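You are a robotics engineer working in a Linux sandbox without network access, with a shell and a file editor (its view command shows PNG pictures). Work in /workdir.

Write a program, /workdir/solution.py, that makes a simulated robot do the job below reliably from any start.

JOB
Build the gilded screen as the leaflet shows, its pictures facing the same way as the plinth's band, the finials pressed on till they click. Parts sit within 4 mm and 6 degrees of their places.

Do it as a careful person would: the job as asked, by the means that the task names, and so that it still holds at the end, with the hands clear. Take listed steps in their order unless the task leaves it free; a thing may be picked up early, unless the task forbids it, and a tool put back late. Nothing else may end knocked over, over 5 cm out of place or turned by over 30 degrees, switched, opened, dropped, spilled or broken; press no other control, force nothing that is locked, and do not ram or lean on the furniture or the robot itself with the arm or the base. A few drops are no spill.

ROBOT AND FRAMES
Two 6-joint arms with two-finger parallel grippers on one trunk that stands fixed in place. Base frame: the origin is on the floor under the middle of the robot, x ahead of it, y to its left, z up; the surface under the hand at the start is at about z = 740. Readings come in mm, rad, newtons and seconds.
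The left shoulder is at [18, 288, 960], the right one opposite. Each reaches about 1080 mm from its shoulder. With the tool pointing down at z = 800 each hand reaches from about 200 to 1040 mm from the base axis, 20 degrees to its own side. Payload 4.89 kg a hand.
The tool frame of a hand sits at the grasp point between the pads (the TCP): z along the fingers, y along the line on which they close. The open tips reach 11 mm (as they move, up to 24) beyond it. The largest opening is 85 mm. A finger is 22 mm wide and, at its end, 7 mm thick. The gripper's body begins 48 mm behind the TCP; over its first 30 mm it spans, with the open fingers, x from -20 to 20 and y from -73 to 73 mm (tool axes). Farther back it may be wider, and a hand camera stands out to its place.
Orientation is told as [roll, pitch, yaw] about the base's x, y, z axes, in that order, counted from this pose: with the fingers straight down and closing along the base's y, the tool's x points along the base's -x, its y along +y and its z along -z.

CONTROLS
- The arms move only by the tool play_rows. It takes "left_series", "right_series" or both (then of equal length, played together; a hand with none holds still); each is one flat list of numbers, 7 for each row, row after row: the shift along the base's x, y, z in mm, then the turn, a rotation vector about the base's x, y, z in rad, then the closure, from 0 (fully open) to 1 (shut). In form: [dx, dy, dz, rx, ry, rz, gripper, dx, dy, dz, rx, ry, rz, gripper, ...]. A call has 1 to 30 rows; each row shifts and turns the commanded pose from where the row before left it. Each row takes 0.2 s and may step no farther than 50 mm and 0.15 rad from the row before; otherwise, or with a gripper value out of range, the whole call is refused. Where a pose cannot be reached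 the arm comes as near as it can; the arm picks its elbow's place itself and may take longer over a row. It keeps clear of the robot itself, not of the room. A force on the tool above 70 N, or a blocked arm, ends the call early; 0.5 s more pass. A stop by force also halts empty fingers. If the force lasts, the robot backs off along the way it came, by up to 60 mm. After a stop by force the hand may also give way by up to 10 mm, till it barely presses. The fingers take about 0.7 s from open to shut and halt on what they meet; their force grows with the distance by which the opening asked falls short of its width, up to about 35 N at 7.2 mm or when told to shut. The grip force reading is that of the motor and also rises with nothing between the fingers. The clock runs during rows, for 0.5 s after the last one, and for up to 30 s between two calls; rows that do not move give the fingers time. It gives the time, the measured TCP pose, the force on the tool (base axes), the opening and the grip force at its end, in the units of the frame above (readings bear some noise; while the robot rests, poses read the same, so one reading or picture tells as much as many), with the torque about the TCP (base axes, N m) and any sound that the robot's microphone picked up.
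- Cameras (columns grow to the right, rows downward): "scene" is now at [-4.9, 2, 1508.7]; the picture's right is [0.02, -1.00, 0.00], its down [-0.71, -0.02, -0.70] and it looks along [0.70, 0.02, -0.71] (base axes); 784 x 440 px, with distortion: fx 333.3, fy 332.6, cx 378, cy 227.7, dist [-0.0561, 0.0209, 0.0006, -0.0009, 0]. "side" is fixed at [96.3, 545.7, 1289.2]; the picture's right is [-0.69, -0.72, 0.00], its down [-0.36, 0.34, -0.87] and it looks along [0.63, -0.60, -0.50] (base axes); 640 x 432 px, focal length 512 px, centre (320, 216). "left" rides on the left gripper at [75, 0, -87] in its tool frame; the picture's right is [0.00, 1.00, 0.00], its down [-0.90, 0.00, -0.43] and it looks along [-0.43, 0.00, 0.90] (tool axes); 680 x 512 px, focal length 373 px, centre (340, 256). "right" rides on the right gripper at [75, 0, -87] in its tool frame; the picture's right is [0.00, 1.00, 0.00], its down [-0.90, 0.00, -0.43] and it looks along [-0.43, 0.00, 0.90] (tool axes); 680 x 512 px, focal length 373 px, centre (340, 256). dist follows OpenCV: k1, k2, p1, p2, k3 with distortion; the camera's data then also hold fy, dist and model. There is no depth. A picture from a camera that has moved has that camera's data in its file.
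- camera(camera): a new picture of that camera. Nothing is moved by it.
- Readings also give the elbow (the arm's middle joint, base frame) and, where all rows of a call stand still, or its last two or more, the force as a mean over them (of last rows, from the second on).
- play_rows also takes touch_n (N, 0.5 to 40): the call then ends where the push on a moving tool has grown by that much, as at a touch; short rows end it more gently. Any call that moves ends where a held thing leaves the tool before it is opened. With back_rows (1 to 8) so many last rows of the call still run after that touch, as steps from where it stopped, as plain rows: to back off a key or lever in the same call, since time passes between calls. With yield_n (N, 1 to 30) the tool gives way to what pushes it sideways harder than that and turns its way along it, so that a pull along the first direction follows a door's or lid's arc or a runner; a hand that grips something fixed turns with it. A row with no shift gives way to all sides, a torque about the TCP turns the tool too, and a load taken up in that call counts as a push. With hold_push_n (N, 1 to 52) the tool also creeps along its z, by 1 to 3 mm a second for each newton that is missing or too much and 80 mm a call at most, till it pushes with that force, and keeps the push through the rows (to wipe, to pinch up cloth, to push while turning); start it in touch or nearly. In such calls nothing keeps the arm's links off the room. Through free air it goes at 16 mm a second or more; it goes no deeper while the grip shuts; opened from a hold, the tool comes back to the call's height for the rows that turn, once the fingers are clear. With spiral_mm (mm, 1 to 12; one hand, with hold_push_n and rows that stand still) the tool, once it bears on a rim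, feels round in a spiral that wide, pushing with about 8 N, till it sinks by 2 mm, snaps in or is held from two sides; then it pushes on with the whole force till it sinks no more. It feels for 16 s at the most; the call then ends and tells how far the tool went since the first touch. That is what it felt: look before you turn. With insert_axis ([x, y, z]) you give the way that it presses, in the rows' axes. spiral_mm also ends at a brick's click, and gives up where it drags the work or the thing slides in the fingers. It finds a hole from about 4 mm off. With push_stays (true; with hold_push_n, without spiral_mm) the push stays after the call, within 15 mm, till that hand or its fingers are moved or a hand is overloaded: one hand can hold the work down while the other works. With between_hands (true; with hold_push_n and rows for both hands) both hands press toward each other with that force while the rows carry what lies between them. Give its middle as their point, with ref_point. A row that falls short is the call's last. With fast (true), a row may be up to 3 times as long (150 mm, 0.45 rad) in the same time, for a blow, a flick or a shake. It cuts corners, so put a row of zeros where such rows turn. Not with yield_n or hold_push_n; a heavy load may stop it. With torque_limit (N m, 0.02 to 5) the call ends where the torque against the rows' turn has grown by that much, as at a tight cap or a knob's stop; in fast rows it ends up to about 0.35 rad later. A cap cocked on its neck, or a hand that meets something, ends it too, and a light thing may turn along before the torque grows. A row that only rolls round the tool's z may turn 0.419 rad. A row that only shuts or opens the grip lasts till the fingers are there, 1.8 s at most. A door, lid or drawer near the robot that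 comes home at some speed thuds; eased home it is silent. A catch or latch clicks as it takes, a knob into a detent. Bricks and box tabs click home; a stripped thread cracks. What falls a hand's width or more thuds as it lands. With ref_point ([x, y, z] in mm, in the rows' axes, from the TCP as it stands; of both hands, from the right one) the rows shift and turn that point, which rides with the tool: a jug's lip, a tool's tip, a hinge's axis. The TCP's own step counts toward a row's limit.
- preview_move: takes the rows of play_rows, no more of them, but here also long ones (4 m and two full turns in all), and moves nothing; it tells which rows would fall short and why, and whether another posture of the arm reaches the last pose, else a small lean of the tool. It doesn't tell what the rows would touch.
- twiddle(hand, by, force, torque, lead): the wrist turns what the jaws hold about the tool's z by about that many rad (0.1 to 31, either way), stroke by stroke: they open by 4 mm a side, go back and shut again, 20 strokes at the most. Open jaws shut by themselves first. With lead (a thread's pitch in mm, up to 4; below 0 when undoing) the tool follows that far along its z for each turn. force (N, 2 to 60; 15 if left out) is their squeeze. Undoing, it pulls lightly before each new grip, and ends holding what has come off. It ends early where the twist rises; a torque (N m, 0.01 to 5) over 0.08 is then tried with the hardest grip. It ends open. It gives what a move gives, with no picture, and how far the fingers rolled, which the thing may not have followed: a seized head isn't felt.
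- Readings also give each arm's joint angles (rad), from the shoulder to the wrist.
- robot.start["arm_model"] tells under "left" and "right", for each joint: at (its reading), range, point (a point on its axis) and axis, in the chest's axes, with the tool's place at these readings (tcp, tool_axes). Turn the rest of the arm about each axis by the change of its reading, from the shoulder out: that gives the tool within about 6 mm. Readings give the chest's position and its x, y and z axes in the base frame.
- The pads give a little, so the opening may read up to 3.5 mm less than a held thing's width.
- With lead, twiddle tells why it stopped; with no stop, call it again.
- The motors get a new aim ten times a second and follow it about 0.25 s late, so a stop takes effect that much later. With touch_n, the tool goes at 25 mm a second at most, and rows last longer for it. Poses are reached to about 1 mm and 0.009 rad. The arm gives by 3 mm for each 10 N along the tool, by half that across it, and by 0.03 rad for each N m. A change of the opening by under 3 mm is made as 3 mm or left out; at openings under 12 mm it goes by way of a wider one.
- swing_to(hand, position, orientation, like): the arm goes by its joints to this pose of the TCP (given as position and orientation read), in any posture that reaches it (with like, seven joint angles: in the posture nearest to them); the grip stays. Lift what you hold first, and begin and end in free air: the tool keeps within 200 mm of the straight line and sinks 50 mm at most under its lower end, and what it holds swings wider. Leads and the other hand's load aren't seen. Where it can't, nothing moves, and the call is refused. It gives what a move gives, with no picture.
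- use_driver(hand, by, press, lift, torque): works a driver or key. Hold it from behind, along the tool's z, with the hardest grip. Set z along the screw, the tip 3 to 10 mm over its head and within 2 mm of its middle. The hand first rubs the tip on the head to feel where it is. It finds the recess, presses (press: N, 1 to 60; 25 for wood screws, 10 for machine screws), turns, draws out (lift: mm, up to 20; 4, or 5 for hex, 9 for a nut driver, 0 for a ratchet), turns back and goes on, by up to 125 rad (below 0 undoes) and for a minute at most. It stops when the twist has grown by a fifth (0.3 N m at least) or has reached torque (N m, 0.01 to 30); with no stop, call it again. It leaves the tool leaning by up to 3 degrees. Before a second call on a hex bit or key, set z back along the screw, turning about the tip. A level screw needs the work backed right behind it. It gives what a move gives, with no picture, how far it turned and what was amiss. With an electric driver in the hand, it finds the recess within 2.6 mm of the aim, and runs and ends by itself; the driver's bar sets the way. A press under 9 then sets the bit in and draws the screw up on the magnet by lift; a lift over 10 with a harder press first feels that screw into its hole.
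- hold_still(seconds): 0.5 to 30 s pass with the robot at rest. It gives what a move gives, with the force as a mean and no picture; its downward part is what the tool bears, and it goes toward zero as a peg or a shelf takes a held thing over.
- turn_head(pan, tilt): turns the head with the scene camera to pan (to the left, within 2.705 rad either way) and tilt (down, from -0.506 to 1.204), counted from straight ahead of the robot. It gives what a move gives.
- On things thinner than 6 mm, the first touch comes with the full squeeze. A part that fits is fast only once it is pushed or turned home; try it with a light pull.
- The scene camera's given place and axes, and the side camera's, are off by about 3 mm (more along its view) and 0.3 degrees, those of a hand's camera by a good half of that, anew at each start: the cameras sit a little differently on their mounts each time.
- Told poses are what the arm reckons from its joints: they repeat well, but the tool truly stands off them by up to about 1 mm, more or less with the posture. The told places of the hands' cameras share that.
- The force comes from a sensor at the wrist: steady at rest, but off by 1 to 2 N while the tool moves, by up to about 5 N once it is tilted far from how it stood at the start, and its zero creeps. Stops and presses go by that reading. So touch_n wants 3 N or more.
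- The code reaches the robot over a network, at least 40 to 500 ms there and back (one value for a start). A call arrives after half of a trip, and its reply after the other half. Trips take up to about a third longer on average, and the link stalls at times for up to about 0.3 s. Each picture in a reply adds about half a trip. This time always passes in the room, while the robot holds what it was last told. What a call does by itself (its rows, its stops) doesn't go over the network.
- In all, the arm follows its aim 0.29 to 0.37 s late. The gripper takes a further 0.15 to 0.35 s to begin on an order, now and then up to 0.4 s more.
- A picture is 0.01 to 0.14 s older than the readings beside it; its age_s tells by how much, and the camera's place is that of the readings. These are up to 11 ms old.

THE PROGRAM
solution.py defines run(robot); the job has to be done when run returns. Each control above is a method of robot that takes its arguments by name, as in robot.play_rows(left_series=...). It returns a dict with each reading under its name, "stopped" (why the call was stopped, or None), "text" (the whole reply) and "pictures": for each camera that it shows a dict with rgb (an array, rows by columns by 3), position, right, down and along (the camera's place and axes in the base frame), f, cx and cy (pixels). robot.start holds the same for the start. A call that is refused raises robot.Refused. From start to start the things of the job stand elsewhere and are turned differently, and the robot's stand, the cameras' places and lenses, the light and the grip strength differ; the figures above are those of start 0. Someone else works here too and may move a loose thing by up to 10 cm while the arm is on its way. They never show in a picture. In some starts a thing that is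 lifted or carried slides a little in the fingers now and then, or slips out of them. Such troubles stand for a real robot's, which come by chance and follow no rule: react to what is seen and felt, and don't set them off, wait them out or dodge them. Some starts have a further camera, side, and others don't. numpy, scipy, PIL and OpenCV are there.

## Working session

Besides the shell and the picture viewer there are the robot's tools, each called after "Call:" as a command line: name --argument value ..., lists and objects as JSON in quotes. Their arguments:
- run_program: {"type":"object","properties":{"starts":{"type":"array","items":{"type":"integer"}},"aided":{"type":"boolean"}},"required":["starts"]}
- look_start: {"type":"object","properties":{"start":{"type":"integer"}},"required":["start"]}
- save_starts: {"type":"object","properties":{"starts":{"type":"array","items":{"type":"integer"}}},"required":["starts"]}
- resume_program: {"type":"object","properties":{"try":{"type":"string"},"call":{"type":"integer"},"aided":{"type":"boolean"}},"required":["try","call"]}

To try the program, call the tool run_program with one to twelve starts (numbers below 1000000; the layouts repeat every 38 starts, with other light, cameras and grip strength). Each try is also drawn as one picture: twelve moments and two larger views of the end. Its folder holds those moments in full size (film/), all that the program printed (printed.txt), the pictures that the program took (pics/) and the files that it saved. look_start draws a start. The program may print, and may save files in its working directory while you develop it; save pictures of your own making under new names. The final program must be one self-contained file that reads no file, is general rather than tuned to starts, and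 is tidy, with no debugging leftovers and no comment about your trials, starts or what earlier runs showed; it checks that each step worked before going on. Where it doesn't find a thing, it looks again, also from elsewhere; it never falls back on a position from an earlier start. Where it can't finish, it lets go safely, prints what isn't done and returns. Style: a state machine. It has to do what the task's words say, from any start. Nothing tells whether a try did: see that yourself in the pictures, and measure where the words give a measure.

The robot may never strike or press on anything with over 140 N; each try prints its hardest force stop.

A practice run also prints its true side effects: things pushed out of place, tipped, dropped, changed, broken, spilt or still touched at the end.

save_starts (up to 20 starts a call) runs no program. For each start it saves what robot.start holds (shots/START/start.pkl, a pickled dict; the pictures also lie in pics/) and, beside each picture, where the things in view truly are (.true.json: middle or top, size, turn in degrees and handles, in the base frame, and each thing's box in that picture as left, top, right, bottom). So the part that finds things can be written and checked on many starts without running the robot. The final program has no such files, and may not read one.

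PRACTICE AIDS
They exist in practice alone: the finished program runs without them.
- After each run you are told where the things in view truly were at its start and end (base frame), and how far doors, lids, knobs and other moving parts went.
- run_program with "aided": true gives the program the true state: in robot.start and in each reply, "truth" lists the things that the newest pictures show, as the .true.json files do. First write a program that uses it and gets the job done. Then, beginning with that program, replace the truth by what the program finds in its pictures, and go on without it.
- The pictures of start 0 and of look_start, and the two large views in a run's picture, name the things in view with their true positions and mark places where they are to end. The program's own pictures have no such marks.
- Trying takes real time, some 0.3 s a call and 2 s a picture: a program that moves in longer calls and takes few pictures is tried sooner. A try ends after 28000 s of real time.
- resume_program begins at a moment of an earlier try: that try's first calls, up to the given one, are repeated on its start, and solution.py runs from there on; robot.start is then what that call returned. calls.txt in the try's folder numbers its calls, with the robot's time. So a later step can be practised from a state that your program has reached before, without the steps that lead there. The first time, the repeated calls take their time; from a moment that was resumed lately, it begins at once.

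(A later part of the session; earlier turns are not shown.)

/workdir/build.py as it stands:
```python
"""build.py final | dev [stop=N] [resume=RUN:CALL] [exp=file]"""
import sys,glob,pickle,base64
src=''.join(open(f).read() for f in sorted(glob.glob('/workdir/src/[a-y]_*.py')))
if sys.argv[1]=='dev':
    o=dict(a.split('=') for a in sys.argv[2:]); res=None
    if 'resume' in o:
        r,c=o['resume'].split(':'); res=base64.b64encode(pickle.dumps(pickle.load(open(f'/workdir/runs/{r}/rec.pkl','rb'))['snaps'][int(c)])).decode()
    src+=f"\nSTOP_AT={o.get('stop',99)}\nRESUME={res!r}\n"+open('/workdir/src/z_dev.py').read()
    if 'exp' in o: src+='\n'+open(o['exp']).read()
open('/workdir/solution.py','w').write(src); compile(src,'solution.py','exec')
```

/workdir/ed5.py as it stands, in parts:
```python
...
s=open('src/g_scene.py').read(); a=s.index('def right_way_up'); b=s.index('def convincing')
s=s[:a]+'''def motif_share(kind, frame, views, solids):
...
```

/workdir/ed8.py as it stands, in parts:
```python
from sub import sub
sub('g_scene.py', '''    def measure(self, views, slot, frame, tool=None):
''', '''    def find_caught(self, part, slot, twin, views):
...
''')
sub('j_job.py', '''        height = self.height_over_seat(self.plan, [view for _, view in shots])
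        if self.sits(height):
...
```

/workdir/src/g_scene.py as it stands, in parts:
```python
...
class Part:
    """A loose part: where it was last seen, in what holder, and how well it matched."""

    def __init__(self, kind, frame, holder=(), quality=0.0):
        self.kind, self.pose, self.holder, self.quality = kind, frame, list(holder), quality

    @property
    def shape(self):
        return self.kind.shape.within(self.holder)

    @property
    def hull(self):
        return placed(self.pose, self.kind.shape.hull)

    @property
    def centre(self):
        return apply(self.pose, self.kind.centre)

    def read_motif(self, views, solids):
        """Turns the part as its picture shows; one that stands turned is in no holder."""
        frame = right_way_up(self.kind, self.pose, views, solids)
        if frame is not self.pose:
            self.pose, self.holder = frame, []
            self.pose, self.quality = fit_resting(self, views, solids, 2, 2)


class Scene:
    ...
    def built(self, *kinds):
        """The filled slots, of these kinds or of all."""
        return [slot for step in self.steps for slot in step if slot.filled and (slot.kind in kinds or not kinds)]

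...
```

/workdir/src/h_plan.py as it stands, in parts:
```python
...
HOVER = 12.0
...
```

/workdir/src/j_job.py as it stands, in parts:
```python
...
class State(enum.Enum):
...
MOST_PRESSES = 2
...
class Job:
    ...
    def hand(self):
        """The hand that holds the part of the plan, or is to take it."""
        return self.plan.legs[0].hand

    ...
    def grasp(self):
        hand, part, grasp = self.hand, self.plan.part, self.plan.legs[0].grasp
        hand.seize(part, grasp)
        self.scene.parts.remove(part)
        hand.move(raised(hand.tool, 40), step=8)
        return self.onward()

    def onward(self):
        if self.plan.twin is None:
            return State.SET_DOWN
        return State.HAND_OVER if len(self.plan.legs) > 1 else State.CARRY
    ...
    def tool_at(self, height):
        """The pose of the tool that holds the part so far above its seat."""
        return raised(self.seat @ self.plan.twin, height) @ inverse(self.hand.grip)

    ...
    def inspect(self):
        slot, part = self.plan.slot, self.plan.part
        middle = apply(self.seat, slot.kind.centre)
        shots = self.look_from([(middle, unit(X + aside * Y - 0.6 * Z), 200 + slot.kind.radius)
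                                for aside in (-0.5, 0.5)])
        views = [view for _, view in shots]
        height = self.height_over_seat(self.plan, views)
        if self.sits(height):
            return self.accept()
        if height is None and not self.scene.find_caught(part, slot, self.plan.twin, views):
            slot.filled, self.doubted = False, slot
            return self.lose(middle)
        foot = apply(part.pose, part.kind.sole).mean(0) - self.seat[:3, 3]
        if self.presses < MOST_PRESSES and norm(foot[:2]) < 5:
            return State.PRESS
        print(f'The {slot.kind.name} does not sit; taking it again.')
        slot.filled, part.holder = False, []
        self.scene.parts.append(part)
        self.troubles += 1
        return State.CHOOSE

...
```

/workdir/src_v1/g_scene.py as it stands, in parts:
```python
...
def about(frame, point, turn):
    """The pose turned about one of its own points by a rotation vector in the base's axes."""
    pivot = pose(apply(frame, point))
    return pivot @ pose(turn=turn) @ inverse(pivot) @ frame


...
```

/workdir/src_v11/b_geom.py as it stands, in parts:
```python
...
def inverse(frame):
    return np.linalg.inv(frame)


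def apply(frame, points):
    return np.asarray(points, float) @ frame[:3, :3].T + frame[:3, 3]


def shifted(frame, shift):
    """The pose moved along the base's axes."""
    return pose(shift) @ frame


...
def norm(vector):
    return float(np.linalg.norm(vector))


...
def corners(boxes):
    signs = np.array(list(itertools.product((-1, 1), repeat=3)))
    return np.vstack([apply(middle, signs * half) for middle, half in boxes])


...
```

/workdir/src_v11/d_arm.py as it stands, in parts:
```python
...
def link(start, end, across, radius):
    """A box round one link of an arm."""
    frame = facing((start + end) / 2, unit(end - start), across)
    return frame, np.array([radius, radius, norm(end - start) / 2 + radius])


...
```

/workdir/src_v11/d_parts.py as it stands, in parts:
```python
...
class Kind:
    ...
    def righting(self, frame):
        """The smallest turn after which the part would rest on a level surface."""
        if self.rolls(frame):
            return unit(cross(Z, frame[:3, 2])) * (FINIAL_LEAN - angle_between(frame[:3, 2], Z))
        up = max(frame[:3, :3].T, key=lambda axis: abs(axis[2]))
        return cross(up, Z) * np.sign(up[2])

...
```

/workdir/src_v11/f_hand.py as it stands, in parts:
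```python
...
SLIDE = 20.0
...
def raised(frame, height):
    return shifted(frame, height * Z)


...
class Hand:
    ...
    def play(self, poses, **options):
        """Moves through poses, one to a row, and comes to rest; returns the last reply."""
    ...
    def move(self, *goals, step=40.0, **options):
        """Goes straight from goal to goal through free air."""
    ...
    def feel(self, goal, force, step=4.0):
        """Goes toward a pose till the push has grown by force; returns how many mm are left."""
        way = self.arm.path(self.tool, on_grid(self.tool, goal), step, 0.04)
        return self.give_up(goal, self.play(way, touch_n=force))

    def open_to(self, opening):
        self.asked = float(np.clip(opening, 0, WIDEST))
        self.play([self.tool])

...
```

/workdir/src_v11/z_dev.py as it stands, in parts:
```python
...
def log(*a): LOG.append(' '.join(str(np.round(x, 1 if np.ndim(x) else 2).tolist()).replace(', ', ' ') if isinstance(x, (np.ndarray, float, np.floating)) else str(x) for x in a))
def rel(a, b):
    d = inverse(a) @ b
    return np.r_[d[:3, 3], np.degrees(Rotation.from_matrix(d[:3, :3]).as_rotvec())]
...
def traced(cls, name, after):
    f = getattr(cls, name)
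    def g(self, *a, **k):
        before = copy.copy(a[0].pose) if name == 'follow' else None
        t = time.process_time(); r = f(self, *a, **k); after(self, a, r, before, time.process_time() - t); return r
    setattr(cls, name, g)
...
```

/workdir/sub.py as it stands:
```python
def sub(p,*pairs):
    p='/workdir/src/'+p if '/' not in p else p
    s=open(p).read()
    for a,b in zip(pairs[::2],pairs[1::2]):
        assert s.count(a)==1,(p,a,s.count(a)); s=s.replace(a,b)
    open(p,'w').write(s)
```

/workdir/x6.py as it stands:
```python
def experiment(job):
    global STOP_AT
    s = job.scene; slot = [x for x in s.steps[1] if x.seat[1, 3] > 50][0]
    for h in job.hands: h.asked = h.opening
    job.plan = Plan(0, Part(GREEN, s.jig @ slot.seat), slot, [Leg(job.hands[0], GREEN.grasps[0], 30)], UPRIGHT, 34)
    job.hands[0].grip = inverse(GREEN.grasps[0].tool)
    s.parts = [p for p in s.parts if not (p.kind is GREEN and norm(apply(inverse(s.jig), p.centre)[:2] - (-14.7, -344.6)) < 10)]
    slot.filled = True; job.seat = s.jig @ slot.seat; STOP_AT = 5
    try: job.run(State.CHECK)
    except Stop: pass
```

```bash
cd /workdir && grep -v "camera {" runs/031_start199/log.txt | cut -c1-220
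```

```text
CHOOSE call 0 t 0 real 0
CHECK call 0 t 0 real 0
  measure 2 q 0.4 off [-0.6 -0.1 28.9 -0.0 0.1 0.3] moved [-0.7 -0.6 28.9 -0.0 0.1 0.4] anchor [0.6 0.0] jig [562.0 103.1 782.0 0.1] 1s
  paint 0.0
INSPECT call 2 t 0 real 3
   #3 l 14 rows [-123.0 406.0 26.0]  -> [439.6 589.4 1100.1] F [0.3 -0.7 0.0] w 16.8  
   #4 r 12 rows [-7.0 -360.0 174.0]  -> [479.0 -247.8 1120.4] F [-0.4 -1.6 0.0] w 85.2  
   #5 r 10 rows [-39.0 -342.0 -20.0]  -> [441.3 -589.6 1099.9] F [0.6 0.3 -0.2] w 85.2  
   #6 l 2 rows [0.0 0.0 0.0]  -> [439.7 589.4 1100.0] F [-0.1 -0.4 0.2] w 84.7  
   #7 l 15 rows [56.0 -484.0 -196.0]  -> [495.2 105.7 904.6] F [0.5 -0.5 3.7] w 85.2  
   #9 l 15 rows [-55.0 484.0 195.0]  -> [441.2 589.9 1098.7] F [-0.2 -0.8 0.2] w 85.2  
   #10 r 23 rows [43.0 820.0 -183.0]  -> [484.8 230.7 917.9] F [0.7 -1.1 -0.1] w 85.2  
   #12 r 23 rows [-45.0 -821.0 182.0]  -> [440.8 -589.7 1100.0] F [0.3 0.6 0.1] w 85.2  
  measure 2 q 0.41 off [-0.6 0.3 5.7 -0.3 0.1 0.1] moved [1.9 2.0 5.9 -0.3 0.1 0.0] anchor [0.7 -0.4] jig [563.8 105.2 782.0 0.0] 1s
  paint 0.0
PRESS call 12 t 459.7 real 37
   #13 r 2 rows [0.0 0.0 0.0]  -> [440.9 -589.6 1100.0] F [0.4 0.6 -0.2] w 0.0  
   #14 r 21 rows [123.0 777.0 -100.0]  -> [564.0 187.3 999.9] F [0.4 -0.6 0.3] w 0.0  
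   #15 l 23 rows [189.0 -332.0 -131.0]  -> [630.2 257.4 966.7] F [-2.9 -0.7 0.4] w 85.2  
   #16 r 18 rows [0.0 0.0 -34.9] {'touch_n': 8} -> [564.1 187.1 965.9] F [0.4 0.0 0.4] w 0.0  
   #17 r 17 rows [0.0 0.0 -31.1] {'touch_n': 8} -> [563.9 187.3 958.0] F [0.5 0.1 1.4] w 0.0 stopped in row 9 (right hand): touch 
   #18 r 20 rows [0.0 0.0 -18.0] {'touch_n': 14} -> [564.2 187.5 958.0] F [0.4 -0.2 1.3] w 0.0 stopped in row 10 (right hand): touch 
   #19 r 7 rows [-1.0 0.0 42.0]  -> [562.7 187.0 999.5] F [0.4 0.0 -0.3] w 0.0  
   #20 r 2 rows [0.0 0.0 0.0]  -> [562.8 187.0 999.7] F [0.6 0.2 -0.2] w 85.2  
CHECK call 20 t 495.3 real 75
  measure 2 q 0.4 off [-0.4 0.1 59.7 -0.1 -0.1 0.1] moved [0.4 -0.9 59.9 -0.1 -0.1 0.1] anchor [0.1 -0.1] jig [564.5 104.3 782.0 0.0] 1s
  paint 0.0
INSPECT call 22 t 495.3 real 79
   #23 l 23 rows [-190.0 332.0 133.0]  -> [441.1 589.8 1099.1] F [0.5 -0.7 -0.1] w 85.2  
   #24 r 21 rows [-123.0 -777.0 100.0]  -> [439.5 -590.0 1100.6] F [0.5 0.4 -0.3] w 85.2  
   #25 l 15 rows [57.0 -484.0 -194.0]  -> [498.3 104.9 904.2] F [0.0 -0.2 3.6] w 85.2  
   #27 l 15 rows [-58.0 485.0 196.0]  -> [440.5 590.0 1099.8] F [0.6 -0.4 0.1] w 85.2  
   #28 r 23 rows [47.0 821.0 -183.0]  -> [485.8 231.3 917.0] F [0.1 -0.9 -0.1] w 85.2  
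   #30 r 23 rows [-46.0 -821.0 183.0]  -> [440.0 -589.8 1099.8] F [0.5 0.3 0.1] w 85.2  
  measure 2 q 0.45 off [-1.1 0.3 6.8 0.1 1.1 -0.0] moved [-0.9 1.0 6.9 0.1 1.1 -0.0] anchor [0.6 -0.2] jig [564.1 105.3 782.0 0.0] 1s
  paint 0.0
PRESS call 30 t 528.8 real 108
   #31 r 2 rows [0.0 0.0 0.0]  -> [440.1 -589.7 1099.9] F [0.6 0.5 -0.2] w 0.0  
   #32 r 21 rows [124.0 777.0 -100.0]  -> [563.6 187.7 1000.1] F [0.7 0.1 -0.3] w 0.0  
   #33 l 23 rows [190.0 -331.0 -132.0]  -> [630.1 260.2 968.6] F [-2.7 -0.4 0.5] w 85.2  
   #34 r 18 rows [0.5 0.0 -34.9] {'touch_n': 8} -> [563.9 187.3 965.8] F [0.8 0.4 0.7] w 0.0  
   #35 r 17 rows [0.5 0.0 -31.1] {'touch_n': 8} -> [564.2 187.4 957.9] F [0.5 0.1 1.3] w 0.0 stopped in row 8 (right hand): touch 
   #36 r 20 rows [0.0 0.0 -18.0] {'touch_n': 14} -> [564.5 187.5 957.8] F [-0.1 0.1 1.4] w 0.0 stopped in row 10 (right hand): touch 
   #37 r 7 rows [0.0 0.0 42.0]  -> [563.8 187.3 999.8] F [0.7 0.0 -0.2] w 0.0  
   #38 r 2 rows [0.0 0.0 0.0]  -> [563.9 187.3 999.7] F [0.6 0.2 0.0] w 84.7  
CHECK call 38 t 565.2 real 148
  measure 2 q 0.4 off [-0.4 0.2 60.1 0.0 0.1 -0.1] moved [0.2 -0.9 60.3 0.0 0.1 -0.1] anchor [0.2 -0.2] jig [564.5 104.3 782.0 0.1] 2s
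  paint 0.0
INSPECT call 40 t 565.2 real 151
   #41 l 23 rows [-190.0 330.0 132.0]  -> [441.2 589.9 1100.7] F [0.4 -0.3 0.4] w 85.2  
   #42 r 21 rows [-124.0 -777.0 100.0]  -> [439.8 -589.4 1099.8] F [0.5 0.2 0.1] w 84.7  
   #43 l 15 rows [57.0 -484.0 -196.0]  -> [498.2 104.8 904.5] F [0.2 -0.1 4.1] w 85.2  
   #45 l 15 rows [-58.0 485.0 196.0]  -> [441.1 589.5 1100.2] F [0.3 0.1 0.2] w 85.2  
   #46 r 23 rows [47.0 820.0 -183.0]  -> [486.2 231.2 917.4] F [0.4 -1.2 -0.1] w 84.7  
   #48 r 23 rows [-46.0 -821.0 183.0]  -> [440.2 -589.3 1100.0] F [0.3 0.8 0.3] w 84.7  
  measure 2 q 0.52 off [-1.1 0.3 9.5 0.2 1.1 -0.1] moved [-0.7 0.8 9.6 0.2 1.1 -0.1] anchor [0.6 -0.2] jig [564.2 105.0 782.0 0.0] 2s
  paint 0.0
  PRINT The green panel does not sit; taking it again.
CHOOSE call 48 t 600.4 real 184
  plan green panel 82.0 cost 3.97 sink 34 from [-3.3 82.5 138.2] [('left', 8, 30, [0.0, 0.0, 51.1], [0.0, 0.0, -1.0])]
APPROACH call 48 t 600.4 real 212
   #49 l 13 rows [96.0 -457.0 -108.0]  -> [536.4 132.5 992.7] F [0.5 0.0 4.0] w 85.2  
  paint 1.0
  follow green panel True q 0.77 [0.5 0.9 -0.5 1.1 -0.8 0.8]
   #51 l 2 rows [0.0 0.0 0.0]  -> [536.4 132.8 992.8] F [0.9 0.3 3.7] w 30.0  
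   #52 l 13 rows [1.0 54.0 -11.0]  -> [538.1 186.3 981.4] F [0.9 -0.6 0.9] w 30.0  
  paint 1.0
  follow green panel True q 0.7 [-1.4 -1.2 2.5 -0.8 -0.8 -0.7]
GRASP call 53 t 640.2 real 237
   #54 l 2 rows [-3.0 0.0 2.0]  -> [534.9 186.6 983.3] F [0.8 -0.3 1.0] w 30.0  
   #55 l 13 rows [13.0 0.0 -33.0] {'touch_n': 5} -> [548.0 186.4 949.6] F [1.3 -0.6 1.4] w 30.0  
   #56 l 2 rows [0.0 0.0 0.0]  -> [547.9 186.4 949.6] F [0.7 -0.9 1.5] w 7.9  
   #57 l 7 rows [0.0 0.0 40.0]  -> [548.1 186.5 990.1] F [0.7 -0.2 1.0] w 7.9  
CARRY call 57 t 648.8 real 247
   #58 l 2 rows [-15.0 0.0 37.0]  -> [533.4 186.7 1027.3] F [0.7 -0.5 0.7] w 7.9  
   #59 l 4 rows [2.0 0.0 -4.0]  -> [534.9 186.6 1023.7] F [-0.3 0.0 0.1] w 7.9  
   #60 l 3 rows [29.0 0.0 -29.0]  -> [564.3 186.4 994.3] F [0.0 -0.3 0.5] w 7.9  
   #61 r 11 rows [40.0 361.0 20.0]  -> [479.5 -228.2 1119.9] F [-0.2 -2.3 0.5] w 84.7  
   #62 r 12 rows [8.0 342.0 -174.0]  -> [486.9 113.9 946.0] F [-1.7 -5.6 0.2] w 84.7  
ALIGN call 62 t 660.5 real 260
  measure 2 q 0.73 off [0.3 1.5 160.3 -0.4 1.1 -0.3] moved [-2.0 0.1 -0.6 -0.5 1.0 -0.2] anchor [-0.3 -0.2] jig [562.0 103.4 782.0 0.0] 2s
   #65 l 2 rows [-1.0 -2.0 2.0]  -> [563.1 184.4 996.3] F [0.2 0.4 -0.2] w 7.9  
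   #66 l 9 rows [0.0 0.0 -28.0] {'touch_n': 8} -> [563.1 184.6 968.9] F [-0.6 -0.3 0.2] w 7.9  
  lock False [0.0 0.0 0.0]
  measure 2 q 0.74 off [-0.4 -0.7 134.9 0.2 -0.2 0.5] moved [0.3 -0.4 -0.2 0.2 -0.4 0.4] anchor [0.4 -0.0] jig [562.2 103.4 782.0 0.0] 2s
   #69 l 2 rows [1.0 1.0 -1.0] {'touch_n': 8} -> [564.2 185.6 967.8] F [-0.3 -0.2 0.7] w 7.9  
PROBE call 69 t 669.9 real 275
   #70 l 12 rows [0.0 0.0 -10.0] {'touch_n': 5} -> [564.6 185.7 957.4] F [-0.3 0.0 0.3] w 7.9  
INSERT call 70 t 673.0 real 278
   #71 l 23 rows [-1.0 0.0 -84.0] {'touch_n': 8} -> [564.3 185.2 873.5] F [-0.3 0.2 0.4] w 7.9  
   #72 l 8 rows [0.0 0.0 -6.0] {'touch_n': 5} -> [564.8 185.4 867.6] F [0.0 0.5 0.0] w 7.9  
RELEASE call 72 t 680.6 real 285
   #73 l 2 rows [0.0 0.0 0.0]  -> [564.8 185.4 867.6] F [0.0 0.1 0.1] w 16.8  
   #74 l 17 rows [-1.0 -0.6 72.3] {'touch_n': 8} -> [563.0 185.5 939.6] F [-0.2 0.3 0.3] w 16.8  
CHECK call 74 t 686.1 real 289
  measure 2 q 0.58 off [-0.3 0.3 1.2 0.3 0.0 -0.2] moved [0.4 0.8 -0.1 0.3 0.0 -0.2] anchor [0.4 -0.2] jig [562.4 104.1 782.0 -0.0] 1s
  paint 1.0
CHOOSE call 76 t 686.1 real 291
```

View /workdir/runs/031_start199/film.png

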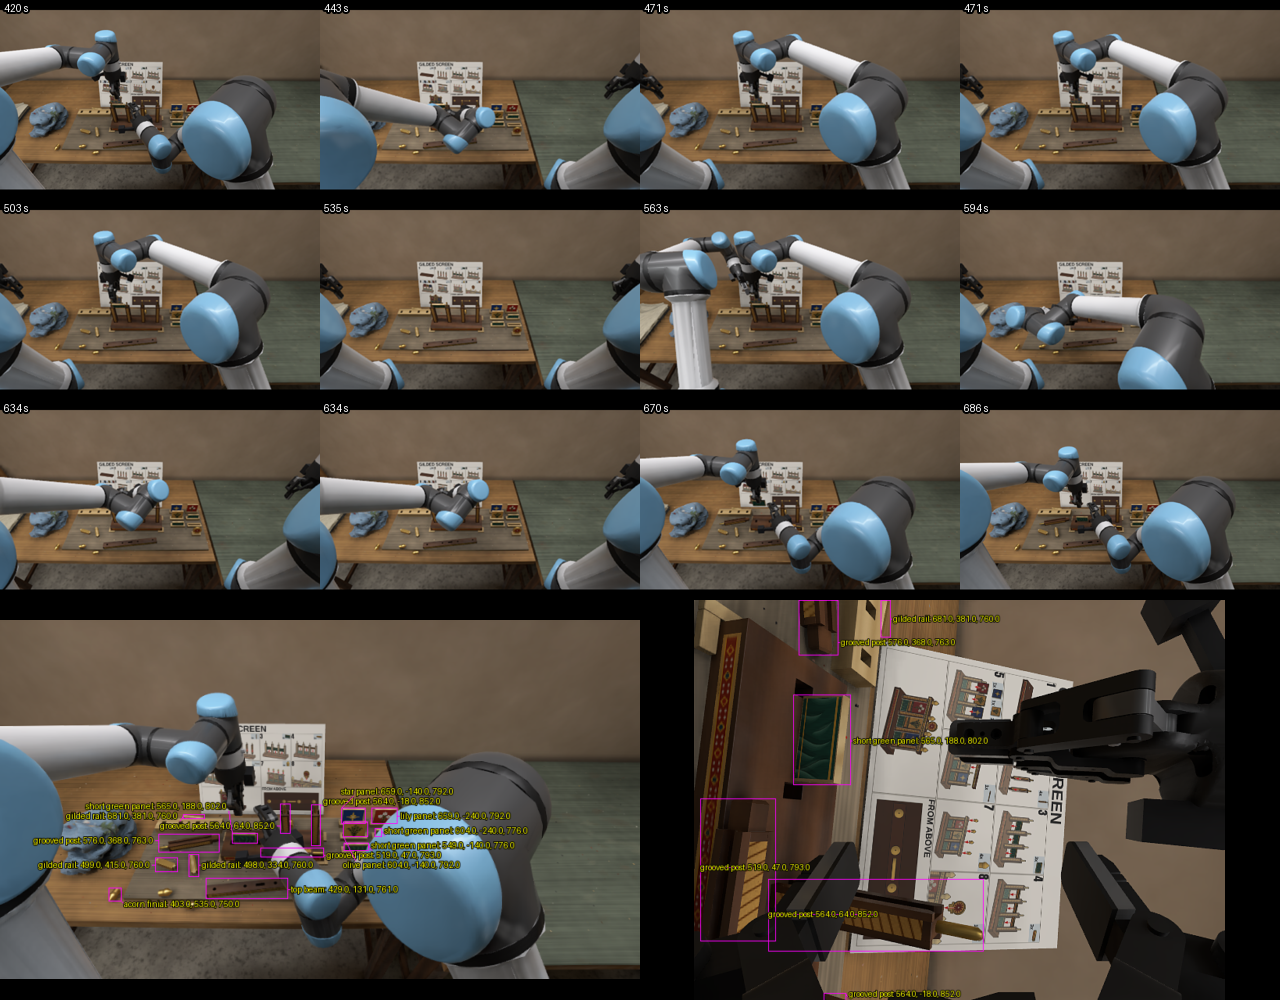

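```bash
cd /workdir && cat > ed9.py <<'E'
from sub import sub
sub('j_job.py', '''        foot = apply(part.pose, part.kind.sole).mean(0) - self.seat[:3, 3]
        if self.presses < MOST_PRESSES and norm(foot[:2]) < 5:
            return State.PRESS
''', '''        deep = corners(part.hull)[:, 2].max() < apply(self.scene.jig, slot.joint)[2]
        if self.presses < MOST_PRESSES and (height is not None or deep):
            return State.PRESS
''', '''        slot.filled, part.holder = False, []
''', '''        slot.filled, part.holder, part.caught = False, [], True
''', '''        self.scene.parts.remove(part)
        hand.move(raised(hand.tool, 40), step=8)
''', '''        self.scene.parts.remove(part)
        if part.caught:
            # Drawn out askew, it would take the posts along.
            upright = about(part.pose, part.kind.sole.mean(0), part.kind.righting(part.pose))
            hand.feel(upright @ grasp.tool, 8, step=2)
        hand.move(raised(hand.tool, 40), step=8)
''')
sub('g_scene.py','''    """A loose part: where it was last seen, in what holder, and how well it matched."""
''','''    """A loose part: where it was last seen, in what holder, how well it matched, and whether a slot has caught it."""
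''','''        self.kind, self.pose, self.holder, self.quality = kind, frame, list(holder), quality
''','''        self.kind, self.pose, self.holder, self.quality = kind, frame, list(holder), quality
        self.caught = False
''')
E
PYTHONPATH=. python ed9.py; python build.py dev stop=4 resume=029_start199:166 exp=x6.py
```

```text
(no output)
```

Call:
resume_program --try "029_start199" --call 188

```text
start 199: the program ran to its end; ended at 542 s after 39 calls; force stops 0; side effects: none; picture: runs/032_start199/film.png
truly, at the start (base frame, mm): grooved post middle [644.0, 465.0, 848.0], turned -90.0 degrees; grooved post middle [644.0, 410.0, 848.0], turned -90.0 degrees; grooved post middle [644.0, 355.0, 848.0], turned -90.0 degrees; grooved post middle [644.0, 300.0, 848.0], turned -90.0 degrees; short green panel middle [604.0, -240.0, 776.0], turned -90.0 degrees; gilded rail middle [681.0, 381.0, 760.0], turned 82.0 degrees; short green panel middle [549.0, -140.0, 776.0], turned -90.0 degrees; gilded rail middle [499.0, 332.0, 760.0], turned 22.0 degrees; short green panel middle [549.0, -240.0, 776.0], turned -90.0 degrees; gilded rail middle [503.0, 401.0, 760.0], turned -107.0 degrees; lily panel middle [659.0, -240.0, 792.0], turned -90.0 degrees; olive panel middle [604.0, -140.0, 792.0], turned -90.0 degrees; star panel middle [659.0, -140.0, 792.0], turned -90.0 degrees; top beam middle [429.0, 131.0, 761.0], turned 97.0 degrees; sun crest middle [489.0, -240.0, 789.0], turned -90.0 degrees; acorn finial middle [403.0, 535.0, 750.0], turned 112.0 degrees
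truly, at the end (base frame, mm): grooved post middle [564.0, 228.0, 852.0], turned -90.0 degrees; grooved post middle [564.0, 146.0, 852.0], turned -90.0 degrees; grooved post middle [564.0, -18.0, 852.0], turned -89.0 degrees; grooved post middle [564.0, 64.0, 852.0], turned 90.0 degrees; short green panel middle [604.0, -240.0, 776.0], turned -90.0 degrees; gilded rail middle [681.0, 381.0, 760.0], turned 82.0 degrees; short green panel middle [549.0, -140.0, 776.0], turned -90.0 degrees; gilded rail middle [499.0, 332.0, 760.0], turned 22.0 degrees; short green panel middle [565.0, 186.0, 802.0], turned -90.0 degrees; gilded rail middle [503.0, 401.0, 760.0], turned -107.0 degrees; lily panel middle [659.0, -240.0, 792.0], turned -90.0 degrees; olive panel middle [604.0, -140.0, 792.0], turned -90.0 degrees; star panel middle [659.0, -140.0, 792.0], turned -90.0 degrees; top beam middle [429.0, 131.0, 761.0], turned 97.0 degrees; sun crest middle [489.0, -240.0, 789.0], turned -90.0 degrees; acorn finial middle [403.0, 535.0, 750.0], turned 112.0 degrees
built 5 calls 39 t 541 real 135 cpu 42 MB 191
```

```bash
cd /workdir && grep -v "camera {" runs/032_start199/log.txt | tail -n +14 | cut -c1-220
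```

```text
  measure 2 q 0.43 off [-0.9 0.4 6.2 0.3 0.7 -0.1] moved [1.8 2.0 6.5 0.3 0.7 -0.2] anchor [0.6 -0.4] jig [564.0 105.0 782.0 0.0] 1s
  paint 0.0
  PRINT The green panel does not sit; taking it again.
CHOOSE call 12 t 459.0 real 32
  plan green panel 82.0 cost 3.98 sink 34 from [-4.0 82.2 139.1] [('left', 8, 30, [0.0, 0.0, 51.1], [0.0, 0.0, -1.0])]
APPROACH call 12 t 459.0 real 57
   #13 l 14 rows [96.0 -458.0 -108.0]  -> [535.3 131.9 992.7] F [0.4 -0.8 3.5] w 85.2  
  paint 1.0
  follow green panel True q 0.76 [0.4 1.0 -0.9 1.2 -1.1 0.7]
   #15 l 2 rows [0.0 0.0 0.0]  -> [535.4 132.2 992.7] F [0.1 -0.9 3.2] w 30.0  
   #16 l 13 rows [-1.0 54.0 -12.0]  -> [534.8 185.5 980.8] F [1.3 -0.7 1.2] w 30.0  
  paint 1.0
  follow green panel True q 0.63 [-1.4 -1.2 2.7 -1.2 -0.8 -0.8]
GRASP call 17 t 497.8 real 84
   #18 l 2 rows [-4.0 1.0 2.0]  -> [530.5 187.3 982.4] F [1.0 -0.4 0.3] w 30.0  
   #19 l 13 rows [15.0 -1.0 -32.0] {'touch_n': 5} -> [545.4 186.1 950.1] F [1.0 -0.7 1.7] w 30.0  
   #20 l 2 rows [0.0 0.0 0.0]  -> [545.4 186.2 950.1] F [0.9 -0.4 1.4] w 7.9  
   #21 l 12 rows [20.0 1.0 5.0] {'touch_n': 8} -> [565.1 186.8 955.3] F [0.0 -0.3 -0.1] w 7.9  
   #22 l 7 rows [0.0 0.0 40.0]  -> [564.9 186.8 996.2] F [0.4 -0.1 -0.4] w 7.9  
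CARRY call 22 t 509.4 real 98
   #23 l 2 rows [-1.0 0.0 -1.0]  -> [563.9 186.5 995.1] F [0.0 0.0 -0.4] w 7.9  
   #24 r 11 rows [38.0 361.0 21.0]  -> [479.2 -228.6 1120.5] F [-0.7 -2.3 0.4] w 85.2  
   #25 r 12 rows [8.0 342.0 -175.0]  -> [486.7 113.3 944.8] F [-1.3 -4.8 0.0] w 85.2  
ALIGN call 25 t 517.6 real 107
  measure 2 q 0.72 off [-0.8 1.3 161.0 0.0 0.6 -0.4] moved [-2.1 0.1 -0.8 -0.2 0.7 -0.4] anchor [0.6 0.3] jig [562.0 103.4 782.0 -0.0] 1s
   #28 l 2 rows [0.0 -1.0 1.0]  -> [564.0 185.8 995.8] F [0.4 0.3 0.2] w 7.9  
   #29 l 9 rows [0.0 0.0 -28.0] {'touch_n': 8} -> [563.9 186.0 968.1] F [0.1 0.4 0.7] w 7.9  
  measure 2 q 0.7 off [-0.1 -0.4 134.1 -0.4 -0.3 0.1] moved [0.2 -0.8 -0.6 0.0 -0.5 0.2] anchor [0.7 0.2] jig [562.0 103.2 782.0 0.1] 1s
   #32 l 2 rows [0.0 0.0 0.0] {'touch_n': 8} -> [563.8 185.9 968.1] F [-0.2 -0.1 0.1] w 7.9  
PROBE call 32 t 525.8 real 119
   #33 l 12 rows [0.0 0.0 -10.0] {'touch_n': 5} -> [564.1 185.6 958.0] F [0.1 -0.2 0.0] w 7.9  
INSERT call 33 t 528.9 real 122
   #34 l 23 rows [0.0 0.0 -85.0] {'touch_n': 8} -> [564.0 185.9 871.7] F [-0.5 -0.3 0.3] w 7.9  
   #35 l 6 rows [0.0 0.0 -4.0] {'touch_n': 5} -> [564.4 186.0 868.0] F [0.1 -0.3 0.7] w 7.9  
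RELEASE call 35 t 536.0 real 129
   #36 l 2 rows [0.0 0.0 0.0]  -> [564.4 186.0 868.0] F [-0.1 -0.7 0.9] w 16.8  
   #37 l 17 rows [-0.6 -0.3 72.0] {'touch_n': 8} -> [563.7 185.8 940.0] F [0.1 -0.1 0.1] w 16.8  
CHECK call 37 t 541.4 real 133
  measure 2 q 0.56 off [-0.9 -0.2 0.7 0.2 0.7 0.2] moved [0.3 0.1 0.8 0.2 0.7 0.3] anchor [0.9 0.3] jig [562.3 103.2 782.0 0.1] 1s
  paint 1.0
CHOOSE call 39 t 541.4 real 135
```

```bash
cd /workdir && cat > x7.py <<'E'
def before(job):
    rng = np.random.default_rng(int(abs(sum(job.link.readings['left_position'])) * 10) + 7)
    drops = set(rng.choice([0, 2, 3, 4, 5, 6, 7, 8, 9, 10, 11, 12, 13, 14, 16, 18], 3, replace=False).tolist())
    log('DROPS', sorted(drops))
    align = job.align
    def align2():
        n = len(job.scene.built())
        if n in drops:
            drops.discard(n); hand = job.hand; slot = job.plan.slot
            off = np.r_[rng.uniform(-3, 3), rng.uniform(-1.5, 1.5), 0]
            hand.move(shifted(job.tool_at(slot.kind.stroke + HOVER + rng.uniform(0, SLIDE)), off), step=5)
            log('  DROP', slot.kind.name, apply(inverse(job.scene.jig) @ hand.tool @ hand.grip, slot.kind.centre))
            part, hand.part = hand.part, None
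            hand.open_to(hand.opening + 9); hand.play([hand.tool] * 2); hand.part = part; hand.open_to(0)
        return align()
    job.align = align2
traced(Scene, 'find_caught', lambda s, a, r, b, t: log('  caught', r, rel(s.jig @ a[1].seat @ a[2], a[0].pose), '%.0fs' % t))
E
python build.py dev exp=x7.py; awk 'length>120' src/[a-y]*.py | wc -l
```

```text
0
```

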